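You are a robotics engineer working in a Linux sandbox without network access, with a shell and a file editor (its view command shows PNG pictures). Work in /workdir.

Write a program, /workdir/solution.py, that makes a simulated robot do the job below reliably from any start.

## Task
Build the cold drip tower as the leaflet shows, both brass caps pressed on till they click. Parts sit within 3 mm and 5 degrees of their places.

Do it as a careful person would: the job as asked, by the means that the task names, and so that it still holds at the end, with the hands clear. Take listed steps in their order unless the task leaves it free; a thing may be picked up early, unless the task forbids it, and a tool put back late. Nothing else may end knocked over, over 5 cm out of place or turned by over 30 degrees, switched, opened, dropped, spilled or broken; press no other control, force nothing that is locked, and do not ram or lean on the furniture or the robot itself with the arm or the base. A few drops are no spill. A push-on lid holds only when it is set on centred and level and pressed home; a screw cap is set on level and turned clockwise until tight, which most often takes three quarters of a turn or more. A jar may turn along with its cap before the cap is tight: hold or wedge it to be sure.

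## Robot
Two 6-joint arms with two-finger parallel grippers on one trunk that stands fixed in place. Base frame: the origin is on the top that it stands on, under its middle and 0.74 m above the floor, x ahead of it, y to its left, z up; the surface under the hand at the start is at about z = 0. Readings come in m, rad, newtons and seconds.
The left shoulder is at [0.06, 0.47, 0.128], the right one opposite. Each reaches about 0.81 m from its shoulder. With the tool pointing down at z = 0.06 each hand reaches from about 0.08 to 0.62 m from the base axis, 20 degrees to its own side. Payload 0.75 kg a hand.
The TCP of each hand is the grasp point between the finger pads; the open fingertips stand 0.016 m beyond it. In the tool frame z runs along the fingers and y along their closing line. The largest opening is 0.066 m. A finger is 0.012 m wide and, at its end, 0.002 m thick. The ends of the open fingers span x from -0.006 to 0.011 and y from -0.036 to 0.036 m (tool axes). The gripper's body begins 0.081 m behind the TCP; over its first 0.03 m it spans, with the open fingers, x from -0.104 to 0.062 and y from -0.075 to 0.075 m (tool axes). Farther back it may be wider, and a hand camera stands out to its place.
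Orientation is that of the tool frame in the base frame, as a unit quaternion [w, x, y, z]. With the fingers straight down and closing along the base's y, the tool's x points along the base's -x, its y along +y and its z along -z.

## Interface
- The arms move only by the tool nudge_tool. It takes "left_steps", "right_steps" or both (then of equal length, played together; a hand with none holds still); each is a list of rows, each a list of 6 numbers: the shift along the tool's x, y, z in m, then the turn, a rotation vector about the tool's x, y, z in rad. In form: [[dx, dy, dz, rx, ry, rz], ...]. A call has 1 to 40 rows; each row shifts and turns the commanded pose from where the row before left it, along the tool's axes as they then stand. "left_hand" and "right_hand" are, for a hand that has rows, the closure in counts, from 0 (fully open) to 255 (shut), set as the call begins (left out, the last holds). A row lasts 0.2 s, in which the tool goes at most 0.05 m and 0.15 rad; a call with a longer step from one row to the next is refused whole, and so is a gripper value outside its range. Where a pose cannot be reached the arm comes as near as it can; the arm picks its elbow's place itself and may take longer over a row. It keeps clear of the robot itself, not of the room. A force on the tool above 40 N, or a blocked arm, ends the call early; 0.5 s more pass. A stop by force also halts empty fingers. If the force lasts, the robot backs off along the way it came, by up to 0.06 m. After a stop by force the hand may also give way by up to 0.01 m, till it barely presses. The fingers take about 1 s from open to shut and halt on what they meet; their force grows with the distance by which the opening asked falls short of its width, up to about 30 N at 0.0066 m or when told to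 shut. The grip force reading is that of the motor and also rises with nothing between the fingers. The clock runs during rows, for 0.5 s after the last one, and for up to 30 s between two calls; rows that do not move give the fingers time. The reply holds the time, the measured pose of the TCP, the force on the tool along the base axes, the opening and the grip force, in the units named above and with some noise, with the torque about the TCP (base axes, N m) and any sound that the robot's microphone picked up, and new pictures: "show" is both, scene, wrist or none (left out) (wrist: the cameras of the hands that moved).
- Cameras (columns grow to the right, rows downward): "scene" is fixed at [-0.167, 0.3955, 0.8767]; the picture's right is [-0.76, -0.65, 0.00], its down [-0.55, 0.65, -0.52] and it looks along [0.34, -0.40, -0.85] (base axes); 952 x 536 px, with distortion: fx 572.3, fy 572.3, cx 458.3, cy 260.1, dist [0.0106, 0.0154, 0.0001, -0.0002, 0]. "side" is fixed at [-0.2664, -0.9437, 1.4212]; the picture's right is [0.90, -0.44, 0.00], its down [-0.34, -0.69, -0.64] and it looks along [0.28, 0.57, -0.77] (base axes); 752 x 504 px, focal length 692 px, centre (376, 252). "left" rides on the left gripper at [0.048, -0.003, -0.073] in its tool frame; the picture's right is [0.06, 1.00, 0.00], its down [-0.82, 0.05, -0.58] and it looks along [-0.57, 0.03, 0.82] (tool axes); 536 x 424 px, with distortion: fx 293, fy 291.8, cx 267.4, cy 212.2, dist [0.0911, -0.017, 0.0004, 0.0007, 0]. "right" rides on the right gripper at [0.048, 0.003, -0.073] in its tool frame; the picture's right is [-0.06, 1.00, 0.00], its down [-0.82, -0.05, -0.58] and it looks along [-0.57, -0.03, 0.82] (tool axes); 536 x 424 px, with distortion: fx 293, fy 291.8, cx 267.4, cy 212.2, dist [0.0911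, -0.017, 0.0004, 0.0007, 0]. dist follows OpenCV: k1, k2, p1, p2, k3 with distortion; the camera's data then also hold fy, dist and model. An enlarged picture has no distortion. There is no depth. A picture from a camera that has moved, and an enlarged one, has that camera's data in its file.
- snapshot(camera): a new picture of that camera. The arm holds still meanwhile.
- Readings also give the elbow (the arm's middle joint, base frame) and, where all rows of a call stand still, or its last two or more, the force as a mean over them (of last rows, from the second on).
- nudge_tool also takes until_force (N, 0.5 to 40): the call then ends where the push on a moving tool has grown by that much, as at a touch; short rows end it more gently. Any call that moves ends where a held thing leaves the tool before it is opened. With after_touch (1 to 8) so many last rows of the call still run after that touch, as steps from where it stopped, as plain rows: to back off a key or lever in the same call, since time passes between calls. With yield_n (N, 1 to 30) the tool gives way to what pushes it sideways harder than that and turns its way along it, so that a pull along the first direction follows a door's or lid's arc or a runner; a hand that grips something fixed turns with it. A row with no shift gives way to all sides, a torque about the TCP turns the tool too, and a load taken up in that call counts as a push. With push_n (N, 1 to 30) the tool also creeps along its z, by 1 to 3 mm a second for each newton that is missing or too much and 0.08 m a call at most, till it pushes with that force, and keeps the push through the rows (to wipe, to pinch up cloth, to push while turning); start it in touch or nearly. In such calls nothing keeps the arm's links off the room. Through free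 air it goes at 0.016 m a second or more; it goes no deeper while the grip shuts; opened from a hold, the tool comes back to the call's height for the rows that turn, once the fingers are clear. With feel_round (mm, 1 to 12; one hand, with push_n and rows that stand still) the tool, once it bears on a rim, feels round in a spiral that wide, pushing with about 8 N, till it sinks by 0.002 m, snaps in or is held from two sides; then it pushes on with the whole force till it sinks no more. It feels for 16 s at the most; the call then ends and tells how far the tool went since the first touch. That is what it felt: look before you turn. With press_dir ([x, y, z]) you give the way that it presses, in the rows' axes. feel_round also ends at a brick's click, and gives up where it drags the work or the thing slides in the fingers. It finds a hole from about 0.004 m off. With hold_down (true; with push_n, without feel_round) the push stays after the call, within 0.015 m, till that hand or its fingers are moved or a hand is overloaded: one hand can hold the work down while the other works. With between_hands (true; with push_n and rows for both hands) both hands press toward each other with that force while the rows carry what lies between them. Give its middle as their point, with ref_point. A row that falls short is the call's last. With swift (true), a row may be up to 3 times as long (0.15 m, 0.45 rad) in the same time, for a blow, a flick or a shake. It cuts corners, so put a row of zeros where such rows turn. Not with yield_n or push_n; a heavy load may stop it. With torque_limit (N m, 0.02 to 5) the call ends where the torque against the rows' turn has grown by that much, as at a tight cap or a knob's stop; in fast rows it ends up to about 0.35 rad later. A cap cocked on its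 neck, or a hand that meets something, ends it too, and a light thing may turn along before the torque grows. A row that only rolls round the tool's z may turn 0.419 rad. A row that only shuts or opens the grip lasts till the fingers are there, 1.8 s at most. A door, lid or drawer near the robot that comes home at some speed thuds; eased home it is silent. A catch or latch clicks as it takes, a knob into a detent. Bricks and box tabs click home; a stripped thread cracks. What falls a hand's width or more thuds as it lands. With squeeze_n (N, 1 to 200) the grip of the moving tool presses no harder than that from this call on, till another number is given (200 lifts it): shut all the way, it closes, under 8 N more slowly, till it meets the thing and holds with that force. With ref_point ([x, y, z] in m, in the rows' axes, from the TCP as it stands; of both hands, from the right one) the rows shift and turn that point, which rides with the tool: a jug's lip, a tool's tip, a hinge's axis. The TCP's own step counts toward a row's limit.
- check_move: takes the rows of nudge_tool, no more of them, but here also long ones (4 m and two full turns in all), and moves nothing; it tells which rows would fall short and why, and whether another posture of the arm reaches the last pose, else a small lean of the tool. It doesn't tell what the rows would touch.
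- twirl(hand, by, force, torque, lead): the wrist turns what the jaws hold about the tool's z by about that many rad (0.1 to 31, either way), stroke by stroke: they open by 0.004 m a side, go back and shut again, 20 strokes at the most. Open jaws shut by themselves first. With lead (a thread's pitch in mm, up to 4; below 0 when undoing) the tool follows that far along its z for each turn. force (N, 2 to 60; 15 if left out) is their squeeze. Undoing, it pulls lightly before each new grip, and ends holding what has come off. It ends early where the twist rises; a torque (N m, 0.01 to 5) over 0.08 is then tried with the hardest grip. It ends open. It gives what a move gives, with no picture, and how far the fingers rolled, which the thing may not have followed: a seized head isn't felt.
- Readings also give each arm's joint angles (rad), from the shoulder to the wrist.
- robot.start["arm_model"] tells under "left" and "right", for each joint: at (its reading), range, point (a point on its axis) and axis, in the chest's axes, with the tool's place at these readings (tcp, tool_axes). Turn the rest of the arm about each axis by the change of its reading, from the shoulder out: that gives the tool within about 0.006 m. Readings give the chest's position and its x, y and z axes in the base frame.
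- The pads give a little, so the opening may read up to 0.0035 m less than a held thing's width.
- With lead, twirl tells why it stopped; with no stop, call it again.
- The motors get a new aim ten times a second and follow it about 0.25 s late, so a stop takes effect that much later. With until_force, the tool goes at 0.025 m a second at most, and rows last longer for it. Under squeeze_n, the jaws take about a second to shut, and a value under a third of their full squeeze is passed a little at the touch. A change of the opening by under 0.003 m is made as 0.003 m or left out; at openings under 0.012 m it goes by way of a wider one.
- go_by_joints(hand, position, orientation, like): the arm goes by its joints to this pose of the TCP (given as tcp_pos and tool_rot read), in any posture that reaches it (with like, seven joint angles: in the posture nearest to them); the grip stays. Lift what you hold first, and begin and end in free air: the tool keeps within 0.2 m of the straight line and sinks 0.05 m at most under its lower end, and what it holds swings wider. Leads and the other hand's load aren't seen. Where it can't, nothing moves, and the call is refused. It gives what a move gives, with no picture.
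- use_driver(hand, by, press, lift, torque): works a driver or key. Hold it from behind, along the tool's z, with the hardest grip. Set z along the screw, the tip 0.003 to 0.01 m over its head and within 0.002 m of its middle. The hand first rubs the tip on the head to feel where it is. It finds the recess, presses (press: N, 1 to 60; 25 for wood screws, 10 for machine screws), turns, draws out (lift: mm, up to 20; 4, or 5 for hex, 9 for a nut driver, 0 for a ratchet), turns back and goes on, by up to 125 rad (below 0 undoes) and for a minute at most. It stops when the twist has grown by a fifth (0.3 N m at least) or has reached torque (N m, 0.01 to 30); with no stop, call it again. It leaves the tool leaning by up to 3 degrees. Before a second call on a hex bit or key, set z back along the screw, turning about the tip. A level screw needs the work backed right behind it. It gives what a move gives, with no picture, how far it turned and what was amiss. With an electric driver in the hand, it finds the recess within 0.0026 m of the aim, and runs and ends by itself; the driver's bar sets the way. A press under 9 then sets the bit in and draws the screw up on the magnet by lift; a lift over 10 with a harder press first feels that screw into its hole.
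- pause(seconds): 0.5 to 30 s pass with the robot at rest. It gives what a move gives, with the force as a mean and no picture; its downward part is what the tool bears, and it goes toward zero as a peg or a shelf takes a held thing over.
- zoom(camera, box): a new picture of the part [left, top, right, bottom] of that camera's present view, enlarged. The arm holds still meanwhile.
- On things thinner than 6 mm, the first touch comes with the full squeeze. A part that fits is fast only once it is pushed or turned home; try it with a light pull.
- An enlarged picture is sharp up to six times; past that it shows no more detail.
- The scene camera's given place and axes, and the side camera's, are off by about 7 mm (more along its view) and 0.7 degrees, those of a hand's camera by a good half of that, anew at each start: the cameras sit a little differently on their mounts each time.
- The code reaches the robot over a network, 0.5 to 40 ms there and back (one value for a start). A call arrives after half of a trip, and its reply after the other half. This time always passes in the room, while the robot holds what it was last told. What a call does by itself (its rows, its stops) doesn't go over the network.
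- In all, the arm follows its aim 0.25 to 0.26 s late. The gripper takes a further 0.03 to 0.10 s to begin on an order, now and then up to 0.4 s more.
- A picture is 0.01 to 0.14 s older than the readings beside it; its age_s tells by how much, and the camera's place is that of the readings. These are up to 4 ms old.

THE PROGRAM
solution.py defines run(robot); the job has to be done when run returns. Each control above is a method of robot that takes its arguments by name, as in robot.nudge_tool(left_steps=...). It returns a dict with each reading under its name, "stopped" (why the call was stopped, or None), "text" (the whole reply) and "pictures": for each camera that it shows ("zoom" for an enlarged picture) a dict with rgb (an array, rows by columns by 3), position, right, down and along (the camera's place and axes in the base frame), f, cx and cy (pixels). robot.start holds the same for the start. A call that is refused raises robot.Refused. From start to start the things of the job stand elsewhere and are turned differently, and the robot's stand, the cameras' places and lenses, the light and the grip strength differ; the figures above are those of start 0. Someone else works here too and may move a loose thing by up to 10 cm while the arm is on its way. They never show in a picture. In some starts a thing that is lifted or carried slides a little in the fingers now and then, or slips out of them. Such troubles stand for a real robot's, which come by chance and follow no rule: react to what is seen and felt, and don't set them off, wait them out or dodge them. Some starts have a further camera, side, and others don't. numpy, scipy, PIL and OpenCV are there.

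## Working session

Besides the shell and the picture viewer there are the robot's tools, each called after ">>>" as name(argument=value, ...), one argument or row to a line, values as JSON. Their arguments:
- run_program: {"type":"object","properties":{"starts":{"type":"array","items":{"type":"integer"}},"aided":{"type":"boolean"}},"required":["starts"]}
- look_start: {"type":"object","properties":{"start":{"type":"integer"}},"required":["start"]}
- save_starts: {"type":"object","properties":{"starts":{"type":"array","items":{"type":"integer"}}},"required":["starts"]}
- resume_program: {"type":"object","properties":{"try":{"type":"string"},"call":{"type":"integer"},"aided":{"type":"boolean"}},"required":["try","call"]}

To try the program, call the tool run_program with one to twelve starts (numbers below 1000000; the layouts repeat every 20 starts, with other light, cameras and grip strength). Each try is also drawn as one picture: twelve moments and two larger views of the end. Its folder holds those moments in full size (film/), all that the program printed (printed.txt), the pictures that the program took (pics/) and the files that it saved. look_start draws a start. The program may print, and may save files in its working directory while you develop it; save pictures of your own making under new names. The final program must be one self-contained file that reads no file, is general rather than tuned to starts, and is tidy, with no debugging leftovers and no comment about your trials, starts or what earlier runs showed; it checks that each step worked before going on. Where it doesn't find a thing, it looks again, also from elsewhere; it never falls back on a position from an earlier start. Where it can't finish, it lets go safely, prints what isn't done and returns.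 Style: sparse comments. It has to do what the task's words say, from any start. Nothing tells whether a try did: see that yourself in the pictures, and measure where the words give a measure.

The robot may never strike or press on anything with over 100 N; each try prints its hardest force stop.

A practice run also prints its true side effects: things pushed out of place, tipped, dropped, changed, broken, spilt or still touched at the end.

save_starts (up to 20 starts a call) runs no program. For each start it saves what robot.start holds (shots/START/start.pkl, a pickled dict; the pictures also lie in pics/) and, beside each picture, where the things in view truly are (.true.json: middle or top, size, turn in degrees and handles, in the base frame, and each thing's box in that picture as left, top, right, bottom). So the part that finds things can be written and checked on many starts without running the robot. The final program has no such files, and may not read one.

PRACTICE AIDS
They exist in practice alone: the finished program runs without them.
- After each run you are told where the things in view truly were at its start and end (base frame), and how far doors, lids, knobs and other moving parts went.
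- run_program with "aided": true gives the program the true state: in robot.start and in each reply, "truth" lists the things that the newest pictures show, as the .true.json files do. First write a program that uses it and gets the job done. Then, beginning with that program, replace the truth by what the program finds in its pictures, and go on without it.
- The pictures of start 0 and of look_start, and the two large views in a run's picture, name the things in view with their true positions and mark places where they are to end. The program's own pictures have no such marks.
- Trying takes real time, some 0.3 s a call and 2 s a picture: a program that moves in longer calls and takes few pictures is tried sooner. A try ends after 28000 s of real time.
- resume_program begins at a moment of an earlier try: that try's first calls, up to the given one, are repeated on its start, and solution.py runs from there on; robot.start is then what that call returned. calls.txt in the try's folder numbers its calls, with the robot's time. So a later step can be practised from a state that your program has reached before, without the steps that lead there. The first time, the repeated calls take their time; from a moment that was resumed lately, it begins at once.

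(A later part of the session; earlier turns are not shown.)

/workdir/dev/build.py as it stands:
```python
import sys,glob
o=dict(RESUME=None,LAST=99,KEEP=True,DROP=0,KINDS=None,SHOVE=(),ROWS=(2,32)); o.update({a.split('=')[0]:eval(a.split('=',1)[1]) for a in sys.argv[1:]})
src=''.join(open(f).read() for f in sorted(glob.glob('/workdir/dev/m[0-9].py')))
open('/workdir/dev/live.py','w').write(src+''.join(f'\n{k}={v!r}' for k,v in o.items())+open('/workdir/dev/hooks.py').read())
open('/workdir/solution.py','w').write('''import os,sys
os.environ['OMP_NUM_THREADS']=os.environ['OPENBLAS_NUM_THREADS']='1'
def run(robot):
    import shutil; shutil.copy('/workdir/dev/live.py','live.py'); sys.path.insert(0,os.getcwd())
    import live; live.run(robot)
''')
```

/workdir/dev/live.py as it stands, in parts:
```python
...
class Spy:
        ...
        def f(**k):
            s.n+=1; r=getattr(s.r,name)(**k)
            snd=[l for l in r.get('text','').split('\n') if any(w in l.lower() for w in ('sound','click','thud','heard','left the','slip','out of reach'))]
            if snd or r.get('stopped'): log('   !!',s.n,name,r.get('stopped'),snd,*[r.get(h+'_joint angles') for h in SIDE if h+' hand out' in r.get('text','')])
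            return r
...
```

>>> run_program(
  starts=[126,127,128,129,130,131,132,133,134,135,140,151],
)

```text
start 126: the program ran to its end; ended at 697 s after 461 calls; force stops 0; side effects: none; picture: runs/039_start126/film.png
truly, at the start (base frame, m): drip tower base middle [0.256, -0.118, 0.017], turned -169.0 degrees; long dark post middle [0.368, 0.23, 0.064], turned -90.0 degrees; short pale post middle [0.368, -0.41, 0.057], turned -90.0 degrees; wooden deck middle [0.436, 0.165, 0.015], turned -90.0 degrees; long dark post middle [0.368, 0.17, 0.064], turned -90.0 degrees; short pale post middle [0.368, -0.47, 0.057], turned -90.0 degrees; wooden deck middle [0.436, -0.405, 0.015], turned -90.0 degrees; glass carafe middle [0.363, 0.07, 0.04], turned -90.0 degrees; white carafe lid middle [0.279, 0.065, 0.017], turned -45.0 degrees; amber coffee chamber middle [0.302, 0.257, 0.037], turned 23.0 degrees; filter plunger middle [0.304, 0.157, 0.037], turned 34.0 degrees; black chamber lid middle [0.182, 0.229, 0.009], turned 30.0 degrees; blue water glass middle [0.156, -0.241, 0.03], turned 61.0 degrees; drip needle middle [0.331, -0.373, 0.051], turned -93.0 degrees; blue lid middle [0.271, -0.408, 0.017], turned 83.0 degrees; brass cap middle [0.45, -0.003, 0.01], turned -4.0 degrees
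truly, at the end (base frame, m): drip tower base middle [0.256, -0.118, 0.017], turned -169.0 degrees; long dark post middle [0.186, -0.131, 0.074], turned 150.0 degrees; short pale post middle [0.185, -0.131, 0.161], turned -1.0 degrees; wooden deck middle [0.256, -0.118, 0.189], turned 11.0 degrees; long dark post middle [0.327, -0.105, 0.074], turned -134.0 degrees; short pale post middle [0.327, -0.105, 0.161], turned -32.0 degrees; wooden deck middle [0.256, -0.118, 0.109], turned -169.0 degrees; glass carafe middle [0.256, -0.118, 0.044], turned -164.0 degrees; white carafe lid middle [0.257, -0.118, 0.075], turned -26.0 degrees; amber coffee chamber middle [0.256, -0.118, 0.129], turned -63.0 degrees; filter plunger middle [0.256, -0.119, 0.145], turned 34.0 degrees; black chamber lid middle [0.256, -0.119, 0.157], turned 114.0 degrees; blue water glass middle [0.256, -0.118, 0.212], turned 10.0 degrees; drip needle middle [0.255, -0.118, 0.219], turned -71.0 degrees; blue lid middle [0.256, -0.117, 0.243], turned 29.0 degrees; brass cap middle [0.185, -0.131, 0.205], turned 131.0 degrees
The tower is built and both caps have clicked.

start 127: the program ran to its end; ended at 789 s after 533 calls; force stops 0; side effects: none; picture: runs/039_start127/film.png
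truly, at the start (base frame, m): drip tower base middle [0.298, -0.017, 0.017], turned 143.0 degrees; long dark post middle [0.368, 0.33, 0.064], turned -90.0 degrees; short pale post middle [0.368, -0.31, 0.057], turned -90.0 degrees; wooden deck middle [0.427, 0.346, 0.015], turned 91.0 degrees; long dark post middle [0.368, 0.27, 0.064], turned -90.0 degrees; short pale post middle [0.368, -0.37, 0.057], turned -90.0 degrees; wooden deck middle [0.436, -0.305, 0.015], turned -90.0 degrees; glass carafe middle [0.325, 0.155, 0.04], turned 25.0 degrees; white carafe lid middle [0.234, 0.179, 0.017], turned 115.0 degrees; amber coffee chamber middle [0.293, 0.325, 0.037], turned -90.0 degrees; filter plunger middle [0.31, 0.259, 0.037], turned 57.0 degrees; black chamber lid middle [0.204, 0.311, 0.017], turned 116.0 degrees; blue water glass middle [0.271, -0.197, 0.04], turned 139.0 degrees; drip needle middle [0.397, -0.158, 0.051], turned 27.0 degrees; blue lid middle [0.286, -0.379, 0.017], turned 11.0 degrees; brass cap middle [0.436, 0.142, 0.021], turned -90.0 degrees
truly, at the end (base frame, m): drip tower base middle [0.298, -0.017, 0.017], turned 143.0 degrees; long dark post middle [0.356, -0.06, 0.074], turned -114.0 degrees; short pale post middle [0.356, -0.06, 0.161], turned -58.0 degrees; wooden deck middle [0.298, -0.016, 0.189], turned 143.0 degrees; long dark post middle [0.24, 0.026, 0.074], turned -119.0 degrees; short pale post middle [0.24, 0.026, 0.161], turned -30.0 degrees; wooden deck middle [0.298, -0.017, 0.109], turned 144.0 degrees; glass carafe middle [0.298, -0.018, 0.044], turned 15.0 degrees; white carafe lid middle [0.298, -0.019, 0.075], turned 125.0 degrees; amber coffee chamber middle [0.298, -0.017, 0.129], turned -116.0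 degrees; filter plunger middle [0.298, -0.017, 0.145], turned 62.0 degrees; black chamber lid middle [0.298, -0.017, 0.157], turned -168.0 degrees; blue water glass middle [0.298, -0.017, 0.212], turned 120.0 degrees; drip needle middle [0.299, -0.017, 0.219], turned 41.0 degrees; blue lid middle [0.299, -0.017, 0.243], turned -19.0 degrees; brass cap middle [0.24, 0.026, 0.205], turned -75.0 degrees
cap: the move was cut short: stopped in row 7 (left hand): the held thing left the tool; the commanded pose is now the measured one
cap: the move was cut short: stopped in row 6 (left hand): the held thing left the tool; the commanded pose is now the measured one
cap: the hand does not get to the cap
The tower is built and both caps have clicked.

start 128: the program ran to its end; ended at 844 s after 518 calls; force stops 0; side effects: none; picture: runs/039_start128/film.png
truly, at the start (base frame, m): drip tower base middle [0.249, 0.031, 0.017], turned -42.0 degrees; long dark post middle [0.318, 0.38, 0.064], turned -90.0 degrees; short pale post middle [0.318, -0.26, 0.057], turned -90.0 degrees; wooden deck middle [0.407, 0.375, 0.015], turned -107.0 degrees; long dark post middle [0.318, 0.32, 0.064], turned -90.0 degrees; short pale post middle [0.318, -0.32, 0.057], turned -90.0 degrees; wooden deck middle [0.415, -0.336, 0.014], turned -91.0 degrees; glass carafe middle [0.287, 0.222, 0.04], turned -168.0 degrees; white carafe lid middle [0.174, 0.274, 0.017], turned 59.0 degrees; amber coffee chamber middle [0.221, 0.479, 0.024], turned 1.0 degrees; filter plunger middle [0.243, 0.295, 0.037], turned -90.0 degrees; black chamber lid middle [0.101, 0.263, 0.007], turned -82.0 degrees; blue water glass middle [0.214, -0.128, 0.04], turned 31.0 degrees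; drip needle middle [0.376, -0.113, 0.051], turned -55.0 degrees; blue lid middle [0.254, -0.261, 0.017], turned 75.0 degrees; brass cap middle [0.364, 0.212, 0.021], turned -95.0 degrees
truly, at the end (base frame, m): drip tower base middle [0.249, 0.031, 0.017], turned -42.0 degrees; long dark post middle [0.303, -0.016, 0.074], turned -141.0 degrees; short pale post middle [0.195, 0.08, 0.161], turned 25.0 degrees; wooden deck middle [0.248, 0.032, 0.189], turned 138.0 degrees; long dark post middle [0.196, 0.08, 0.074], turned -157.0 degrees; short pale post middle [0.303, -0.016, 0.161], turned -72.0 degrees; wooden deck middle [0.25, 0.032, 0.109], turned -42.0 degrees; glass carafe middle [0.249, 0.03, 0.044], turned 164.0 degrees; white carafe lid middle [0.249, 0.031, 0.075], turned 116.0 degrees; amber coffee chamber middle [0.25, 0.032, 0.129], turned -133.0 degrees; filter plunger middle [0.25, 0.032, 0.145], turned -66.0 degrees; black chamber lid middle [0.25, 0.032, 0.157], turned 83.0 degrees; blue water glass middle [0.249, 0.032, 0.212], turned -2.0 degrees; drip needle middle [0.249, 0.033, 0.219], turned -62.0 degrees; blue lid middle [0.249, 0.032, 0.243], turned 51.0 degrees; brass cap middle [0.303, -0.016, 0.205], turned -66.0 degrees
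cap: the cap has shifted
cap: there is no way to take it
The tower is built and both caps have clicked.

start 129: the program ran to its end; ended at 644 s after 445 calls; force stops 0; side effects: none; picture: runs/039_start129/film.png
truly, at the start (base frame, m): drip tower base middle [0.255, -0.027, 0.017], turned 46.0 degrees; long dark post middle [0.368, 0.33, 0.064], turned -90.0 degrees; short pale post middle [0.366, -0.307, 0.057], turned -88.0 degrees; wooden deck middle [0.436, 0.265, 0.015], turned -90.0 degrees; long dark post middle [0.368, 0.27, 0.064], turned -90.0 degrees; short pale post middle [0.368, -0.367, 0.057], turned -88.0 degrees; wooden deck middle [0.434, -0.3, 0.015], turned -88.0 degrees; glass carafe middle [0.355, 0.134, 0.04], turned -172.0 degrees; white carafe lid middle [0.225, 0.268, 0.017], turned -36.0 degrees; amber coffee chamber middle [0.306, 0.43, 0.024], turned 175.0 degrees; filter plunger middle [0.233, 0.348, 0.037], turned 84.0 degrees; black chamber lid middle [0.146, 0.263, 0.007], turned -65.0 degrees; blue water glass middle [0.263, -0.22, 0.04], turned -88.0 degrees; drip needle middle [0.381, -0.167, 0.051], turned 175.0 degrees; blue lid middle [0.282, -0.348, 0.017], turned 167.0 degrees; brass cap middle [0.331, 0.231, 0.021], turned 46.0 degrees
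truly, at the end (base frame, m): drip tower base middle [0.255, -0.027, 0.017], turned 46.0 degrees; long dark post middle [0.305, 0.025, 0.074], turned -140.0 degrees; short pale post middle [0.206, -0.079, 0.161], turned -43.0 degrees; wooden deck middle [0.255, -0.028, 0.109], turned -134.0 degrees; long dark post middle [0.205, -0.079, 0.074], turned 179.0 degrees; short pale post middle [0.304, 0.025, 0.161], turned -50.0 degrees; wooden deck middle [0.255, -0.027, 0.189], turned -133.0 degrees; glass carafe middle [0.256, -0.027, 0.044], turned 172.0 degrees; white carafe lid middle [0.257, -0.028, 0.075], turned -6.0 degrees; amber coffee chamber middle [0.255, -0.028, 0.129], turned -18.0 degrees; filter plunger middle [0.255, -0.028, 0.145], turned -32.0 degrees; black chamber lid middle [0.255, -0.028, 0.157], turned 13.0 degrees; blue water glass middle [0.256, -0.027, 0.212], turned -71.0 degrees; drip needle middle [0.255, -0.028, 0.219], turned 171.0 degrees; blue lid middle [0.256, -0.027, 0.243], turned 143.0 degrees; brass cap middle [0.304, 0.025, 0.205], turned -5.0 degrees
The tower is built and both caps have clicked.

start 130: the program ran to its end; ended at 634 s after 448 calls; force stops 0; side effects: none; picture: runs/039_start130/film.png
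truly, at the start (base frame, m): drip tower base middle [0.307, -0.021, 0.017], turned 141.0 degrees; long dark post middle [0.368, 0.33, 0.064], turned -90.0 degrees; short pale post middle [0.368, -0.31, 0.057], turned -90.0 degrees; wooden deck middle [0.436, 0.265, 0.015], turned -90.0 degrees; long dark post middle [0.368, 0.27, 0.064], turned -90.0 degrees; short pale post middle [0.368, -0.37, 0.057], turned -90.0 degrees; wooden deck middle [0.436, -0.305, 0.015], turned -90.0 degrees; glass carafe middle [0.32, 0.131, 0.04], turned 108.0 degrees; white carafe lid middle [0.152, 0.295, 0.007], turned 146.0 degrees; amber coffee chamber middle [0.286, 0.361, 0.037], turned -4.0 degrees; filter plunger middle [0.293, 0.22, 0.037], turned 22.0 degrees; black chamber lid middle [0.233, 0.285, 0.017], turned -90.0 degrees; blue water glass middle [0.243, -0.174, 0.04], turned -178.0 degrees; drip needle middle [0.333, -0.174, 0.051], turned 92.0 degrees; blue lid middle [0.272, -0.389, 0.017], turned -143.0 degrees; brass cap middle [0.297, 0.286, 0.021], turned -118.0 degrees
truly, at the end (base frame, m): drip tower base middle [0.307, -0.021, 0.017], turned 141.0 degrees; long dark post middle [0.251, 0.024, 0.074], turned -118.0 degrees; short pale post middle [0.363, -0.066, 0.161], turned -77.0 degrees; wooden deck middle [0.307, -0.021, 0.189], turned -39.0 degrees; long dark post middle [0.363, -0.067, 0.074], turned -143.0 degrees; short pale post middle [0.252, 0.024, 0.161], turned -22.0 degrees; wooden deck middle [0.308, -0.021, 0.109], turned 141.0 degrees; glass carafe middle [0.306, -0.021, 0.044], turned 91.0 degrees; white carafe lid middle [0.306, -0.022, 0.075], turned -109.0 degrees; amber coffee chamber middle [0.308, -0.021, 0.129], turned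 -49.0 degrees; filter plunger middle [0.307, -0.022, 0.145], turned 39.0 degrees; black chamber lid middle [0.308, -0.021, 0.157], turned -33.0 degrees; blue water glass middle [0.306, -0.021, 0.212], turned 150.0 degrees; drip needle middle [0.305, -0.021, 0.219], turned 79.0 degrees; blue lid middle [0.305, -0.021, 0.243], turned -8.0 degrees; brass cap middle [0.252, 0.024, 0.205], turned -83.0 degrees
The tower is built and both caps have clicked.

start 131: the program ran to its end; ended at 617 s after 444 calls; force stops 0; side effects: none; picture: runs/039_start131/film.png
truly, at the start (base frame, m): drip tower base middle [0.265, -0.014, 0.017], turned -64.0 degrees; long dark post middle [0.361, 0.339, 0.064], turned -88.0 degrees; short pale post middle [0.368, -0.31, 0.057], turned -90.0 degrees; wooden deck middle [0.432, 0.277, 0.015], turned -88.0 degrees; long dark post middle [0.364, 0.279, 0.064], turned -88.0 degrees; short pale post middle [0.368, -0.37, 0.057], turned -90.0 degrees; wooden deck middle [0.436, -0.305, 0.015], turned -90.0 degrees; glass carafe middle [0.362, 0.179, 0.04], turned -88.0 degrees; white carafe lid middle [0.183, 0.223, 0.012], turned 179.0 degrees; amber coffee chamber middle [0.296, 0.313, 0.037], turned -89.0 degrees; filter plunger middle [0.291, 0.227, 0.037], turned -88.0 degrees; black chamber lid middle [0.211, 0.299, 0.017], turned 103.0 degrees; blue water glass middle [0.268, -0.22, 0.04], turned -90.0 degrees; drip needle middle [0.33, -0.378, 0.051], turned -173.0 degrees; blue lid middle [0.268, -0.33, 0.017], turned -90.0 degrees; brass cap middle [0.39, 0.107, 0.01], turned -1.0 degrees
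truly, at the end (base frame, m): drip tower base middle [0.265, -0.014, 0.017], turned -64.0 degrees; long dark post middle [0.233, 0.051, 0.074], turned -130.0 degrees; short pale post middle [0.233, 0.051, 0.161], turned -10.0 degrees; wooden deck middle [0.264, -0.014, 0.109], turned -64.0 degrees; long dark post middle [0.295, -0.079, 0.074], turned -140.0 degrees; short pale post middle [0.295, -0.078, 0.161], turned -56.0 degrees; wooden deck middle [0.264, -0.013, 0.189], turned -65.0 degrees; glass carafe middle [0.264, -0.015, 0.044], turned -100.0 degrees; white carafe lid middle [0.264, -0.015, 0.075], turned -66.0 degrees; amber coffee chamber middle [0.264, -0.014, 0.129], turned -119.0 degrees; filter plunger middle [0.263, -0.014, 0.145], turned -74.0 degrees; black chamber lid middle [0.264, -0.014, 0.157], turned 176.0 degrees; blue water glass middle [0.264, -0.013, 0.212], turned -95.0 degrees; drip needle middle [0.264, -0.014, 0.219], turned -138.0 degrees; blue lid middle [0.263, -0.013, 0.243], turned -122.0 degrees; brass cap middle [0.295, -0.078, 0.205], turned -21.0 degrees
The tower is built and both caps have clicked.

start 132: the program ran to its end; ended at 643 s after 439 calls; force stops 0; side effects: none; picture: runs/039_start132/film.png
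truly, at the start (base frame, m): drip tower base middle [0.285, 0.033, 0.017], turned -93.0 degrees; long dark post middle [0.368, 0.38, 0.064], turned -90.0 degrees; short pale post middle [0.368, -0.26, 0.057], turned -90.0 degrees; wooden deck middle [0.436, 0.315, 0.015], turned -90.0 degrees; long dark post middle [0.368, 0.32, 0.064], turned -90.0 degrees; short pale post middle [0.368, -0.32, 0.057], turned -90.0 degrees; wooden deck middle [0.436, -0.255, 0.015], turned -90.0 degrees; glass carafe middle [0.363, 0.22, 0.04], turned -90.0 degrees; white carafe lid middle [0.215, 0.269, 0.017], turned -179.0 degrees; amber coffee chamber middle [0.266, 0.475, 0.024], turned -180.0 degrees; filter plunger middle [0.294, 0.179, 0.037], turned 102.0 degrees; black chamber lid middle [0.233, 0.335, 0.017], turned -90.0 degrees; blue water glass middle [0.162, -0.026, 0.03], turned 179.0 degrees; drip needle middle [0.36, -0.166, 0.051], turned -171.0 degrees; blue lid middle [0.304, -0.361, 0.015], turned -149.0 degrees; brass cap middle [0.289, 0.232, 0.021], turned 169.0 degrees
truly, at the end (base frame, m): drip tower base middle [0.285, 0.033, 0.017], turned -93.0 degrees; long dark post middle [0.281, -0.039, 0.074], turned -141.0 degrees; short pale post middle [0.282, -0.038, 0.161], turned -63.0 degrees; wooden deck middle [0.285, 0.034, 0.189], turned -93.0 degrees; long dark post middle [0.288, 0.105, 0.074], turned -124.0 degrees; short pale post middle [0.289, 0.105, 0.161], turned -86.0 degrees; wooden deck middle [0.285, 0.033, 0.109], turned 87.0 degrees; glass carafe middle [0.286, 0.032, 0.044], turned -113.0 degrees; white carafe lid middle [0.285, 0.032, 0.075], turned -150.0 degrees; amber coffee chamber middle [0.285, 0.034, 0.129], turned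 -5.0 degrees; filter plunger middle [0.285, 0.034, 0.145], turned 89.0 degrees; black chamber lid middle [0.285, 0.034, 0.157], turned 155.0 degrees; blue water glass middle [0.284, 0.034, 0.212], turned 174.0 degrees; drip needle middle [0.284, 0.035, 0.219], turned 170.0 degrees; blue lid middle [0.285, 0.034, 0.243], turned -8.0 degrees; brass cap middle [0.289, 0.105, 0.205], turned 143.0 degrees
The tower is built and both caps have clicked.

start 133: the program ran to its end; ended at 664 s after 453 calls; force stops 0; side effects: none; picture: runs/039_start133/film.png
truly, at the start (base frame, m): drip tower base middle [0.26, 0.032, 0.017], turned -5.0 degrees; long dark post middle [0.368, 0.33, 0.064], turned -90.0 degrees; short pale post middle [0.368, -0.31, 0.057], turned -90.0 degrees; wooden deck middle [0.448, 0.341, 0.015], turned -91.0 degrees; long dark post middle [0.368, 0.27, 0.064], turned -90.0 degrees; short pale post middle [0.368, -0.37, 0.057], turned -90.0 degrees; wooden deck middle [0.442, -0.39, 0.015], turned 104.0 degrees; glass carafe middle [0.416, 0.189, 0.04], turned -13.0 degrees; white carafe lid middle [0.248, 0.139, 0.017], turned -59.0 degrees; amber coffee chamber middle [0.213, 0.335, 0.037], turned 55.0 degrees; filter plunger middle [0.293, 0.245, 0.037], turned -90.0 degrees; black chamber lid middle [0.139, 0.257, 0.007], turned 57.0 degrees; blue water glass middle [0.209, -0.088, 0.03], turned 124.0 degrees; drip needle middle [0.332, -0.185, 0.051], turned 91.0 degrees; blue lid middle [0.279, -0.37, 0.017], turned -104.0 degrees; brass cap middle [0.403, 0.09, 0.01], turned -127.0 degrees
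truly, at the end (base frame, m): drip tower base middle [0.26, 0.032, 0.017], turned -5.0 degrees; long dark post middle [0.332, 0.026, 0.074], turned -118.0 degrees; short pale post middle [0.188, 0.038, 0.161], turned 20.0 degrees; wooden deck middle [0.26, 0.033, 0.189], turned -5.0 degrees; long dark post middle [0.188, 0.038, 0.074], turned -138.0 degrees; short pale post middle [0.333, 0.026, 0.161], turned -16.0 degrees; wooden deck middle [0.26, 0.032, 0.109], turned -5.0 degrees; glass carafe middle [0.26, 0.032, 0.044], turned -48.0 degrees; white carafe lid middle [0.261, 0.032, 0.075], turned -96.0 degrees; amber coffee chamber middle [0.259, 0.032, 0.129], turned 111.0 degrees; filter plunger middle [0.26, 0.032, 0.145], turned -121.0 degrees; black chamber lid middle [0.26, 0.032, 0.157], turned 142.0 degrees; blue water glass middle [0.26, 0.033, 0.212], turned 91.0 degrees; drip needle middle [0.26, 0.033, 0.219], turned 91.0 degrees; blue lid middle [0.261, 0.033, 0.243], turned 19.0 degrees; brass cap middle [0.188, 0.038, 0.205], turned 98.0 degrees
cap: the hand does not get to the cap
The tower is built and both caps have clicked.

start 134: the program ran to its end; ended at 636 s after 445 calls; force stops 0; side effects: none; picture: runs/039_start134/film.png
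truly, at the start (base frame, m): drip tower base middle [0.23, -0.007, 0.017], turned -99.0 degrees; long dark post middle [0.368, 0.33, 0.064], turned -90.0 degrees; short pale post middle [0.368, -0.31, 0.057], turned -90.0 degrees; wooden deck middle [0.465, 0.315, 0.015], turned 109.0 degrees; long dark post middle [0.368, 0.27, 0.064], turned -90.0 degrees; short pale post middle [0.368, -0.37, 0.057], turned -90.0 degrees; wooden deck middle [0.436, -0.305, 0.015], turned -90.0 degrees; glass carafe middle [0.363, 0.17, 0.04], turned -90.0 degrees; white carafe lid middle [0.191, 0.24, 0.013], turned 72.0 degrees; amber coffee chamber middle [0.305, 0.428, 0.024], turned -3.0 degrees; filter plunger middle [0.307, 0.258, 0.037], turned -172.0 degrees; black chamber lid middle [0.216, 0.327, 0.017], turned -126.0 degrees; blue water glass middle [0.177, -0.158, 0.03], turned 89.0 degrees; drip needle middle [0.278, -0.393, 0.051], turned -95.0 degrees; blue lid middle [0.267, -0.294, 0.017], turned -124.0 degrees; brass cap middle [0.306, 0.162, 0.021], turned 151.0 degrees
truly, at the end (base frame, m): drip tower base middle [0.23, -0.007, 0.017], turned -99.0 degrees; long dark post middle [0.219, -0.078, 0.074], turned -178.0 degrees; short pale post middle [0.219, -0.078, 0.161], turned -40.0 degrees; wooden deck middle [0.23, -0.007, 0.109], turned 81.0 degrees; long dark post middle [0.242, 0.064, 0.074], turned -122.0 degrees; short pale post middle [0.241, 0.064, 0.161], turned -52.0 degrees; wooden deck middle [0.23, -0.007, 0.189], turned -99.0 degrees; glass carafe middle [0.231, -0.008, 0.044], turned -113.0 degrees; white carafe lid middle [0.231, -0.008, 0.075], turned 169.0 degrees; amber coffee chamber middle [0.23, -0.007, 0.129], turned 65.0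 degrees; filter plunger middle [0.229, -0.007, 0.145], turned 115.0 degrees; black chamber lid middle [0.23, -0.007, 0.157], turned -62.0 degrees; blue water glass middle [0.23, -0.007, 0.212], turned 53.0 degrees; drip needle middle [0.23, -0.007, 0.219], turned 34.0 degrees; blue lid middle [0.23, -0.008, 0.243], turned -153.0 degrees; brass cap middle [0.219, -0.078, 0.205], turned 151.0 degrees
The tower is built and both caps have clicked.

start 135: the program ran to its end; ended at 663 s after 466 calls; force stops 0; side effects: none; picture: runs/039_start135/film.png
truly, at the start (base frame, m): drip tower base middle [0.329, -0.068, 0.017], turned -10.0 degrees; long dark post middle [0.368, 0.33, 0.064], turned -90.0 degrees; short pale post middle [0.368, -0.31, 0.057], turned -90.0 degrees; wooden deck middle [0.436, 0.265, 0.015], turned -90.0 degrees; long dark post middle [0.368, 0.27, 0.064], turned -90.0 degrees; short pale post middle [0.368, -0.37, 0.057], turned -90.0 degrees; wooden deck middle [0.461, -0.367, 0.015], turned -111.0 degrees; glass carafe middle [0.378, 0.103, 0.037], turned 28.0 degrees; white carafe lid middle [0.267, 0.182, 0.017], turned -81.0 degrees; amber coffee chamber middle [0.293, 0.325, 0.037], turned -90.0 degrees; filter plunger middle [0.293, 0.245, 0.037], turned -90.0 degrees; black chamber lid middle [0.205, 0.268, 0.017], turned 158.0 degrees; blue water glass middle [0.268, -0.22, 0.04], turned -90.0 degrees; drip needle middle [0.325, -0.222, 0.051], turned -8.0 degrees; blue lid middle [0.279, -0.304, 0.017], turned -96.0 degrees; brass cap middle [0.441, 0.118, 0.021], turned 96.0 degrees
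truly, at the end (base frame, m): drip tower base middle [0.329, -0.068, 0.017], turned -10.0 degrees; long dark post middle [0.258, -0.055, 0.074], turned -151.0 degrees; short pale post middle [0.258, -0.056, 0.161], turned -44.0 degrees; wooden deck middle [0.329, -0.068, 0.109], turned -10.0 degrees; long dark post middle [0.4, -0.081, 0.074], turned -141.0 degrees; short pale post middle [0.4, -0.08, 0.161], turned -59.0 degrees; wooden deck middle [0.329, -0.068, 0.189], turned 170.0 degrees; glass carafe middle [0.328, -0.069, 0.044], turned 51.0 degrees; white carafe lid middle [0.327, -0.069, 0.075], turned -61.0 degrees; amber coffee chamber middle [0.328, -0.069, 0.129], turned 163.0 degrees; filter plunger middle [0.329, -0.068, 0.145], turned -82.0 degrees; black chamber lid middle [0.329, -0.068, 0.157], turned -125.0 degrees; blue water glass middle [0.329, -0.068, 0.212], turned -54.0 degrees; drip needle middle [0.329, -0.068, 0.219], turned 14.0 degrees; blue lid middle [0.329, -0.068, 0.243], turned -15.0 degrees; brass cap middle [0.258, -0.056, 0.205], turned 20.0 degrees
chamber: the chamber is not where it was
The tower is built and both caps have clicked.

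start 140: the program ran to its end; ended at 872 s after 532 calls; force stops 0; side effects: none; picture: runs/039_start140/film.png
truly, at the start (base frame, m): drip tower base middle [0.186, -0.062, 0.017], turned -9.0 degrees; long dark post middle [0.318, 0.33, 0.064], turned -90.0 degrees; short pale post middle [0.318, -0.31, 0.057], turned -90.0 degrees; wooden deck middle [0.386, 0.265, 0.015], turned -90.0 degrees; long dark post middle [0.318, 0.27, 0.064], turned -90.0 degrees; short pale post middle [0.318, -0.37, 0.057], turned -90.0 degrees; wooden deck middle [0.384, -0.233, 0.015], turned 88.0 degrees; glass carafe middle [0.327, 0.099, 0.037], turned 5.0 degrees; white carafe lid middle [0.176, 0.228, 0.017], turned 79.0 degrees; amber coffee chamber middle [0.212, 0.351, 0.037], turned 123.0 degrees; filter plunger middle [0.244, 0.196, 0.037], turned -97.0 degrees; black chamber lid middle [0.124, 0.298, 0.007], turned -166.0 degrees; blue water glass middle [0.218, -0.22, 0.04], turned -90.0 degrees; drip needle middle [0.291, -0.225, 0.051], turned -32.0 degrees; blue lid middle [0.241, -0.34, 0.017], turned -90.0 degrees; brass cap middle [0.399, 0.105, 0.011], turned 115.0 degrees
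truly, at the end (base frame, m): drip tower base middle [0.186, -0.062, 0.017], turned -9.0 degrees; long dark post middle [0.257, -0.074, 0.074], turned -143.0 degrees; short pale post middle [0.114, -0.051, 0.161], turned 37.0 degrees; wooden deck middle [0.185, -0.062, 0.189], turned 171.0 degrees; long dark post middle [0.115, -0.052, 0.074], turned 113.0 degrees; short pale post middle [0.256, -0.073, 0.161], turned -49.0 degrees; wooden deck middle [0.186, -0.063, 0.109], turned 171.0 degrees; glass carafe middle [0.186, -0.062, 0.044], turned -33.0 degrees; white carafe lid middle [0.186, -0.063, 0.075], turned 88.0 degrees; amber coffee chamber middle [0.186, -0.064, 0.129], turned -58.0 degrees; filter plunger middle [0.185, -0.063, 0.145], turned -102.0 degrees; black chamber lid middle [0.185, -0.064, 0.157], turned -101.0 degrees; blue water glass middle [0.186, -0.062, 0.212], turned -47.0 degrees; drip needle middle [0.186, -0.063, 0.219], turned -2.0 degrees; blue lid middle [0.185, -0.063, 0.243], turned 57.0 degrees; brass cap middle [0.114, -0.051, 0.205], turned 150.0 degrees
needle: the move was cut short: stopped in row 7 (right hand): the held thing left the tool; the commanded pose is now the measured one
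needle: the needle has shifted
needle: the needle has shifted
The tower is built and both caps have clicked.

start 151: the program ran to its end; ended at 628 s after 454 calls; force stops 0; side effects: none; picture: runs/039_start151/film.png
truly, at the start (base frame, m): drip tower base middle [0.265, -0.014, 0.017], turned -64.0 degrees; long dark post middle [0.361, 0.339, 0.064], turned -88.0 degrees; short pale post middle [0.368, -0.31, 0.057], turned -90.0 degrees; wooden deck middle [0.432, 0.277, 0.015], turned -88.0 degrees; long dark post middle [0.364, 0.279, 0.064], turned -88.0 degrees; short pale post middle [0.368, -0.37, 0.057], turned -90.0 degrees; wooden deck middle [0.436, -0.305, 0.015], turned -90.0 degrees; glass carafe middle [0.362, 0.179, 0.04], turned -88.0 degrees; white carafe lid middle [0.183, 0.223, 0.012], turned 179.0 degrees; amber coffee chamber middle [0.296, 0.313, 0.037], turned -89.0 degrees; filter plunger middle [0.291, 0.227, 0.037], turned -88.0 degrees; black chamber lid middle [0.211, 0.299, 0.017], turned 103.0 degrees; blue water glass middle [0.268, -0.22, 0.04], turned -90.0 degrees; drip needle middle [0.33, -0.378, 0.051], turned -173.0 degrees; blue lid middle [0.268, -0.33, 0.017], turned -90.0 degrees; brass cap middle [0.39, 0.107, 0.01], turned -1.0 degrees
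truly, at the end (base frame, m): drip tower base middle [0.265, -0.014, 0.017], turned -64.0 degrees; long dark post middle [0.296, -0.079, 0.074], turned -110.0 degrees; short pale post middle [0.234, 0.051, 0.161], turned -53.0 degrees; wooden deck middle [0.265, -0.013, 0.109], turned -64.0 degrees; long dark post middle [0.234, 0.051, 0.074], turned -134.0 degrees; short pale post middle [0.296, -0.079, 0.161], turned -54.0 degrees; wooden deck middle [0.265, -0.013, 0.189], turned -65.0 degrees; glass carafe middle [0.265, -0.013, 0.044], turned -111.0 degrees; white carafe lid middle [0.265, -0.013, 0.075], turned -67.0 degrees; amber coffee chamber middle [0.264, -0.013, 0.129], turned -130.0 degrees; filter plunger middle [0.265, -0.013, 0.145], turned -74.0 degrees; black chamber lid middle [0.265, -0.013, 0.157], turned 169.0 degrees; blue water glass middle [0.266, -0.012, 0.212], turned -110.0 degrees; drip needle middle [0.266, -0.012, 0.219], turned -142.0 degrees; blue lid middle [0.266, -0.013, 0.243], turned -124.0 degrees; brass cap middle [0.296, -0.079, 0.205], turned -33.0 degrees
The tower is built and both caps have clicked.
```

```bash
cd /workdir; cp solution.py dev/final_039.py; python3 - <<'E'
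import cv2,numpy as np,glob,json
ims=[]
for r in sorted(glob.glob('runs/039_start*')):
    fs=sorted(glob.glob(r+'/pics/*.png'),key=lambda f:int(f.split('/')[-1].split('_')[0]))
    im=cv2.imread(fs[-3]); im=cv2.resize(im,None,fx=.75,fy=.75,interpolation=cv2.INTER_AREA); im=(255*(im/255.)**.7).astype(np.uint8)
    cv2.putText(im,r[-3:],(15,30),0,.8,(0,255,255),2); ims.append(im)
cv2.imwrite('v/ends039.png',np.vstack([np.hstack(ims[k:k+4]) for k in (0,4,8)]))
E
```

```text
(no output)
```

View /workdir/v/ends039.png

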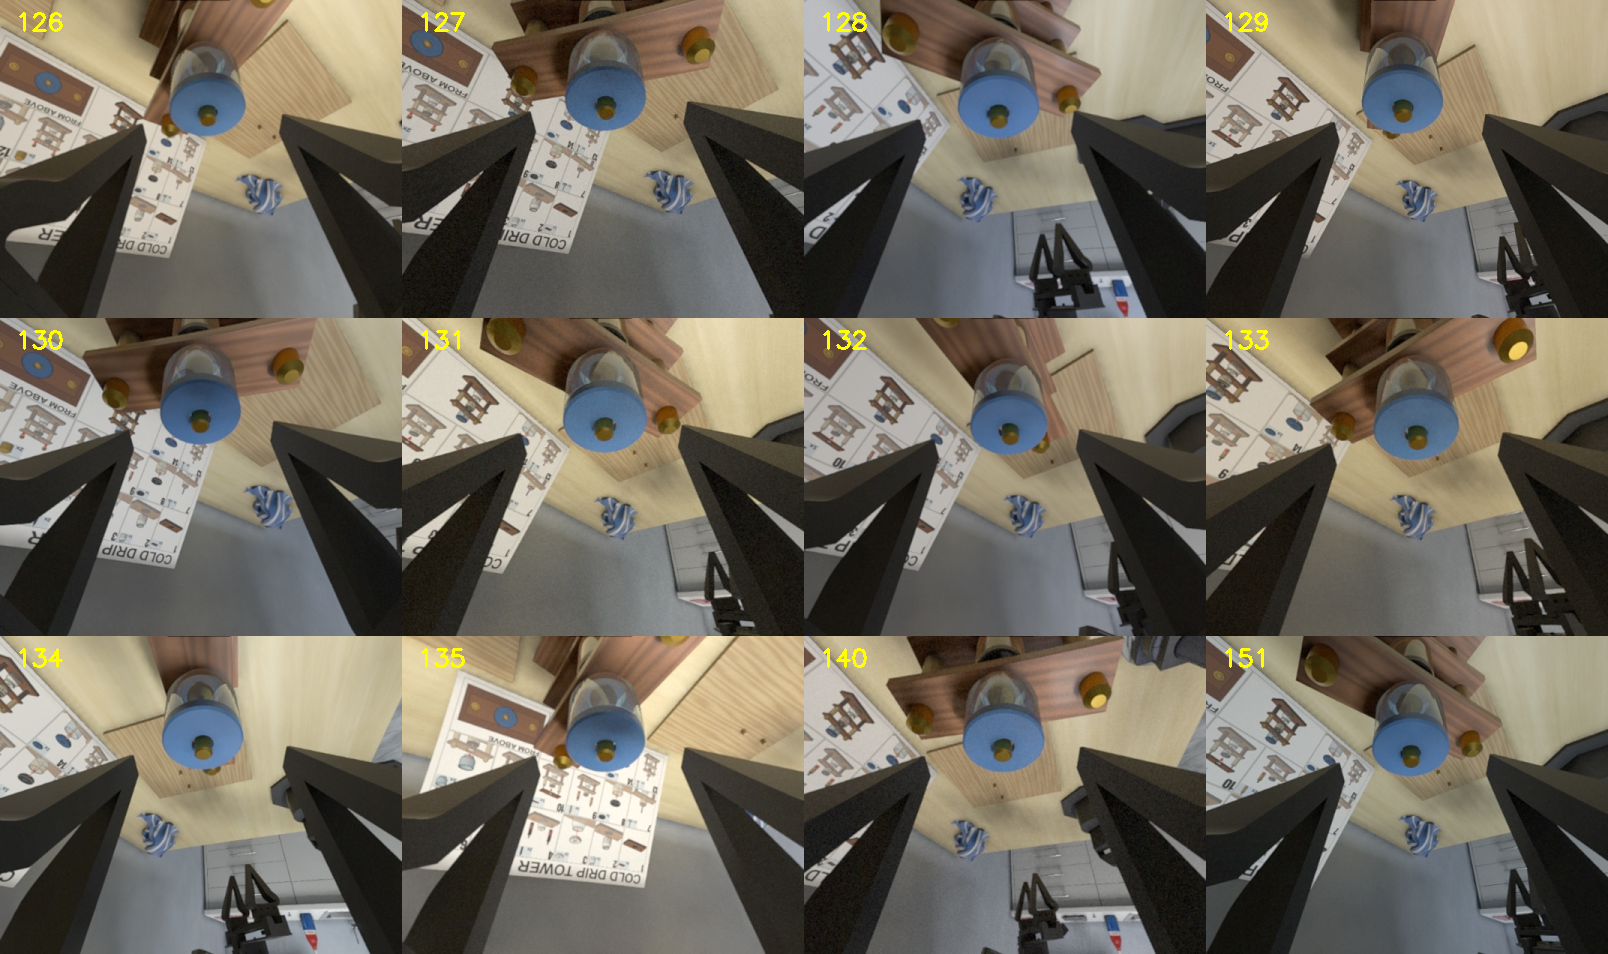

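```bash
cd /workdir; python3 - <<'E'
import cv2,numpy as np,glob,json
ims=[]
for s in (126,129,132,134):
    fs=sorted(glob.glob(f'runs/039_start{s}/pics/*.png'),key=lambda f:int(f.split('/')[-1].split('_')[0]))
    im=cv2.imread(fs[-2]); im=cv2.resize(im,None,fx=.7,fy=.7,interpolation=cv2.INTER_AREA); im=(255*(im/255.)**.7).astype(np.uint8)
    cv2.putText(im,str(s),(15,30),0,.8,(0,255,255),2); ims.append(im)
cv2.imwrite('v/ends039b.png',np.hstack(ims))
E
cd dev; python3 build.py LAST=13; grep -h -B7 "does not get to" ../runs/02[4-9]*/log.txt ../runs/03[0-2]*/log.txt | cut -c1-190 | head -40
```

```text
(no output)
```

View /workdir/v/ends039b.png

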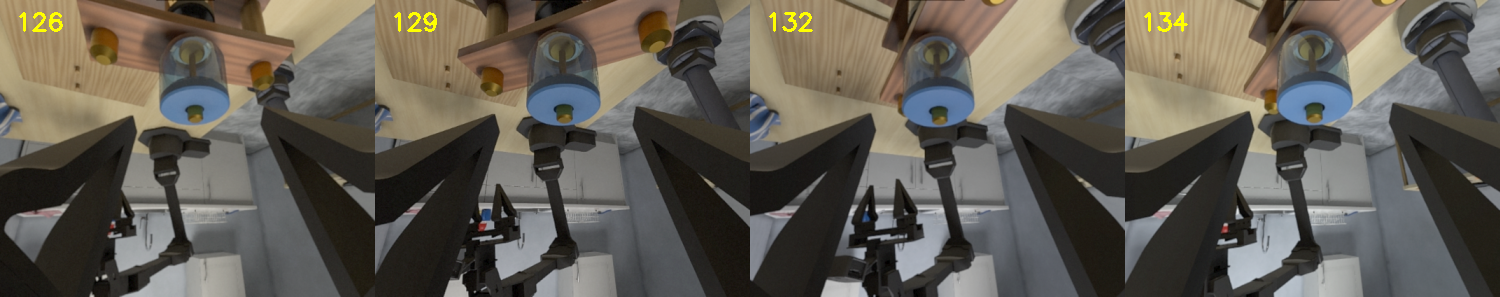

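>>> run_program(
  starts=[117,128,133],
)

```text
start 117: the program ran to its end; ended at 497 s after 344 calls; force stops 0; side effects: none; picture: runs/040_start117/film.png
truly, at the start (base frame, m): drip tower base middle [0.304, -0.001, 0.017], turned -31.0 degrees; long dark post middle [0.368, 0.33, 0.064], turned -90.0 degrees; short pale post middle [0.368, -0.31, 0.057], turned -90.0 degrees; wooden deck middle [0.436, 0.265, 0.015], turned -90.0 degrees; long dark post middle [0.368, 0.27, 0.064], turned -90.0 degrees; short pale post middle [0.368, -0.37, 0.057], turned -90.0 degrees; wooden deck middle [0.436, -0.305, 0.015], turned -90.0 degrees; glass carafe middle [0.363, 0.17, 0.04], turned -90.0 degrees; white carafe lid middle [0.282, 0.167, 0.017], turned -92.0 degrees; amber coffee chamber middle [0.293, 0.325, 0.037], turned -90.0 degrees; filter plunger middle [0.293, 0.245, 0.037], turned -90.0 degrees; black chamber lid middle [0.178, 0.217, 0.007], turned -95.0 degrees; blue water glass middle [0.158, -0.157, 0.03], turned 66.0 degrees; drip needle middle [0.329, -0.205, 0.051], turned 126.0 degrees; blue lid middle [0.268, -0.33, 0.017], turned -90.0 degrees; brass cap middle [0.447, 0.117, 0.021], turned 103.0 degrees
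truly, at the end (base frame, m): drip tower base middle [0.304, -0.001, 0.017], turned -31.0 degrees; long dark post middle [0.366, -0.038, 0.074], turned -140.0 degrees; short pale post middle [0.243, 0.036, 0.161], turned -18.0 degrees; wooden deck middle [0.304, -0.002, 0.189], turned -31.0 degrees; long dark post middle [0.243, 0.036, 0.074], turned -129.0 degrees; short pale post middle [0.366, -0.038, 0.161], turned -61.0 degrees; wooden deck middle [0.305, -0.001, 0.109], turned 149.0 degrees; glass carafe middle [0.305, -0.002, 0.044], turned -108.0 degrees; white carafe lid middle [0.306, -0.002, 0.075], turned -91.0 degrees; amber coffee chamber middle [0.305, 0.0, 0.129], turned -125.0 degrees; filter plunger middle [0.305, 0.001, 0.145], turned -78.0 degrees; black chamber lid middle [0.305, 0.0, 0.157], turned 16.0 degrees; blue water glass middle [0.158, -0.157, 0.03], turned 66.0 degrees; drip needle middle [0.329, -0.205, 0.051], turned 126.0 degrees; blue lid middle [0.267, -0.33, 0.017], turned -90.0 degrees; brass cap middle [0.243, 0.036, 0.205], turned 45.0 degrees

start 128: the program ran to its end; ended at 570 s after 380 calls; force stops 0; side effects: none; picture: runs/040_start128/film.png
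truly, at the start (base frame, m): drip tower base middle [0.249, 0.031, 0.017], turned -42.0 degrees; long dark post middle [0.318, 0.38, 0.064], turned -90.0 degrees; short pale post middle [0.318, -0.26, 0.057], turned -90.0 degrees; wooden deck middle [0.407, 0.375, 0.015], turned -107.0 degrees; long dark post middle [0.318, 0.32, 0.064], turned -90.0 degrees; short pale post middle [0.318, -0.32, 0.057], turned -90.0 degrees; wooden deck middle [0.415, -0.336, 0.014], turned -91.0 degrees; glass carafe middle [0.287, 0.222, 0.04], turned -168.0 degrees; white carafe lid middle [0.174, 0.274, 0.017], turned 59.0 degrees; amber coffee chamber middle [0.221, 0.479, 0.024], turned 1.0 degrees; filter plunger middle [0.243, 0.295, 0.037], turned -90.0 degrees; black chamber lid middle [0.101, 0.263, 0.007], turned -82.0 degrees; blue water glass middle [0.214, -0.128, 0.04], turned 31.0 degrees; drip needle middle [0.376, -0.113, 0.051], turned -55.0 degrees; blue lid middle [0.254, -0.261, 0.017], turned 75.0 degrees; brass cap middle [0.364, 0.212, 0.021], turned -95.0 degrees
truly, at the end (base frame, m): drip tower base middle [0.249, 0.031, 0.017], turned -42.0 degrees; long dark post middle [0.303, -0.017, 0.074], turned -127.0 degrees; short pale post middle [0.303, -0.016, 0.161], turned -68.0 degrees; wooden deck middle [0.249, 0.031, 0.189], turned 139.0 degrees; long dark post middle [0.195, 0.079, 0.074], turned -146.0 degrees; short pale post middle [0.195, 0.079, 0.161], turned 32.0 degrees; wooden deck middle [0.249, 0.03, 0.109], turned -42.0 degrees; glass carafe middle [0.249, 0.031, 0.044], turned 176.0 degrees; white carafe lid middle [0.249, 0.031, 0.075], turned 104.0 degrees; amber coffee chamber middle [0.249, 0.031, 0.129], turned -161.0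 degrees; filter plunger middle [0.249, 0.03, 0.145], turned -109.0 degrees; black chamber lid middle [0.249, 0.03, 0.157], turned 19.0 degrees; blue water glass middle [0.214, -0.128, 0.04], turned 31.0 degrees; drip needle middle [0.376, -0.113, 0.051], turned -55.0 degrees; blue lid middle [0.254, -0.261, 0.017], turned 75.0 degrees; brass cap middle [0.195, 0.079, 0.205], turned -109.0 degrees
cap: it does not click

start 133: the program ran to its end; ended at 580 s after 374 calls; force stops 0; side effects: none; picture: runs/040_start133/film.png
truly, at the start (base frame, m): drip tower base middle [0.26, 0.032, 0.017], turned -5.0 degrees; long dark post middle [0.368, 0.33, 0.064], turned -90.0 degrees; short pale post middle [0.368, -0.31, 0.057], turned -90.0 degrees; wooden deck middle [0.448, 0.341, 0.015], turned -91.0 degrees; long dark post middle [0.368, 0.27, 0.064], turned -90.0 degrees; short pale post middle [0.368, -0.37, 0.057], turned -90.0 degrees; wooden deck middle [0.442, -0.39, 0.015], turned 104.0 degrees; glass carafe middle [0.416, 0.189, 0.04], turned -13.0 degrees; white carafe lid middle [0.248, 0.139, 0.017], turned -59.0 degrees; amber coffee chamber middle [0.213, 0.335, 0.037], turned 55.0 degrees; filter plunger middle [0.293, 0.245, 0.037], turned -90.0 degrees; black chamber lid middle [0.139, 0.257, 0.007], turned 57.0 degrees; blue water glass middle [0.209, -0.088, 0.03], turned 124.0 degrees; drip needle middle [0.332, -0.185, 0.051], turned 91.0 degrees; blue lid middle [0.279, -0.37, 0.017], turned -104.0 degrees; brass cap middle [0.403, 0.09, 0.01], turned -127.0 degrees
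truly, at the end (base frame, m): drip tower base middle [0.26, 0.032, 0.017], turned -5.0 degrees; long dark post middle [0.332, 0.026, 0.074], turned -107.0 degrees; short pale post middle [0.189, 0.038, 0.161], turned 29.0 degrees; wooden deck middle [0.261, 0.032, 0.189], turned -5.0 degrees; long dark post middle [0.189, 0.038, 0.074], turned -176.0 degrees; short pale post middle [0.332, 0.026, 0.161], turned -7.0 degrees; wooden deck middle [0.26, 0.032, 0.109], turned 175.0 degrees; glass carafe middle [0.26, 0.031, 0.044], turned -45.0 degrees; white carafe lid middle [0.26, 0.031, 0.075], turned -58.0 degrees; amber coffee chamber middle [0.261, 0.032, 0.129], turned -52.0 degrees; filter plunger middle [0.262, 0.032, 0.145], turned -112.0 degrees; black chamber lid middle [0.26, 0.033, 0.157], turned 151.0 degrees; blue water glass middle [0.209, -0.088, 0.03], turned 124.0 degrees; drip needle middle [0.332, -0.185, 0.051], turned 91.0 degrees; blue lid middle [0.279, -0.37, 0.017], turned -104.0 degrees; brass cap middle [0.189, 0.038, 0.205], turned 172.0 degrees
cap: the move was cut short: stopped in row 7 (left hand): the held thing left the tool; the commanded pose is now the measured one
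```

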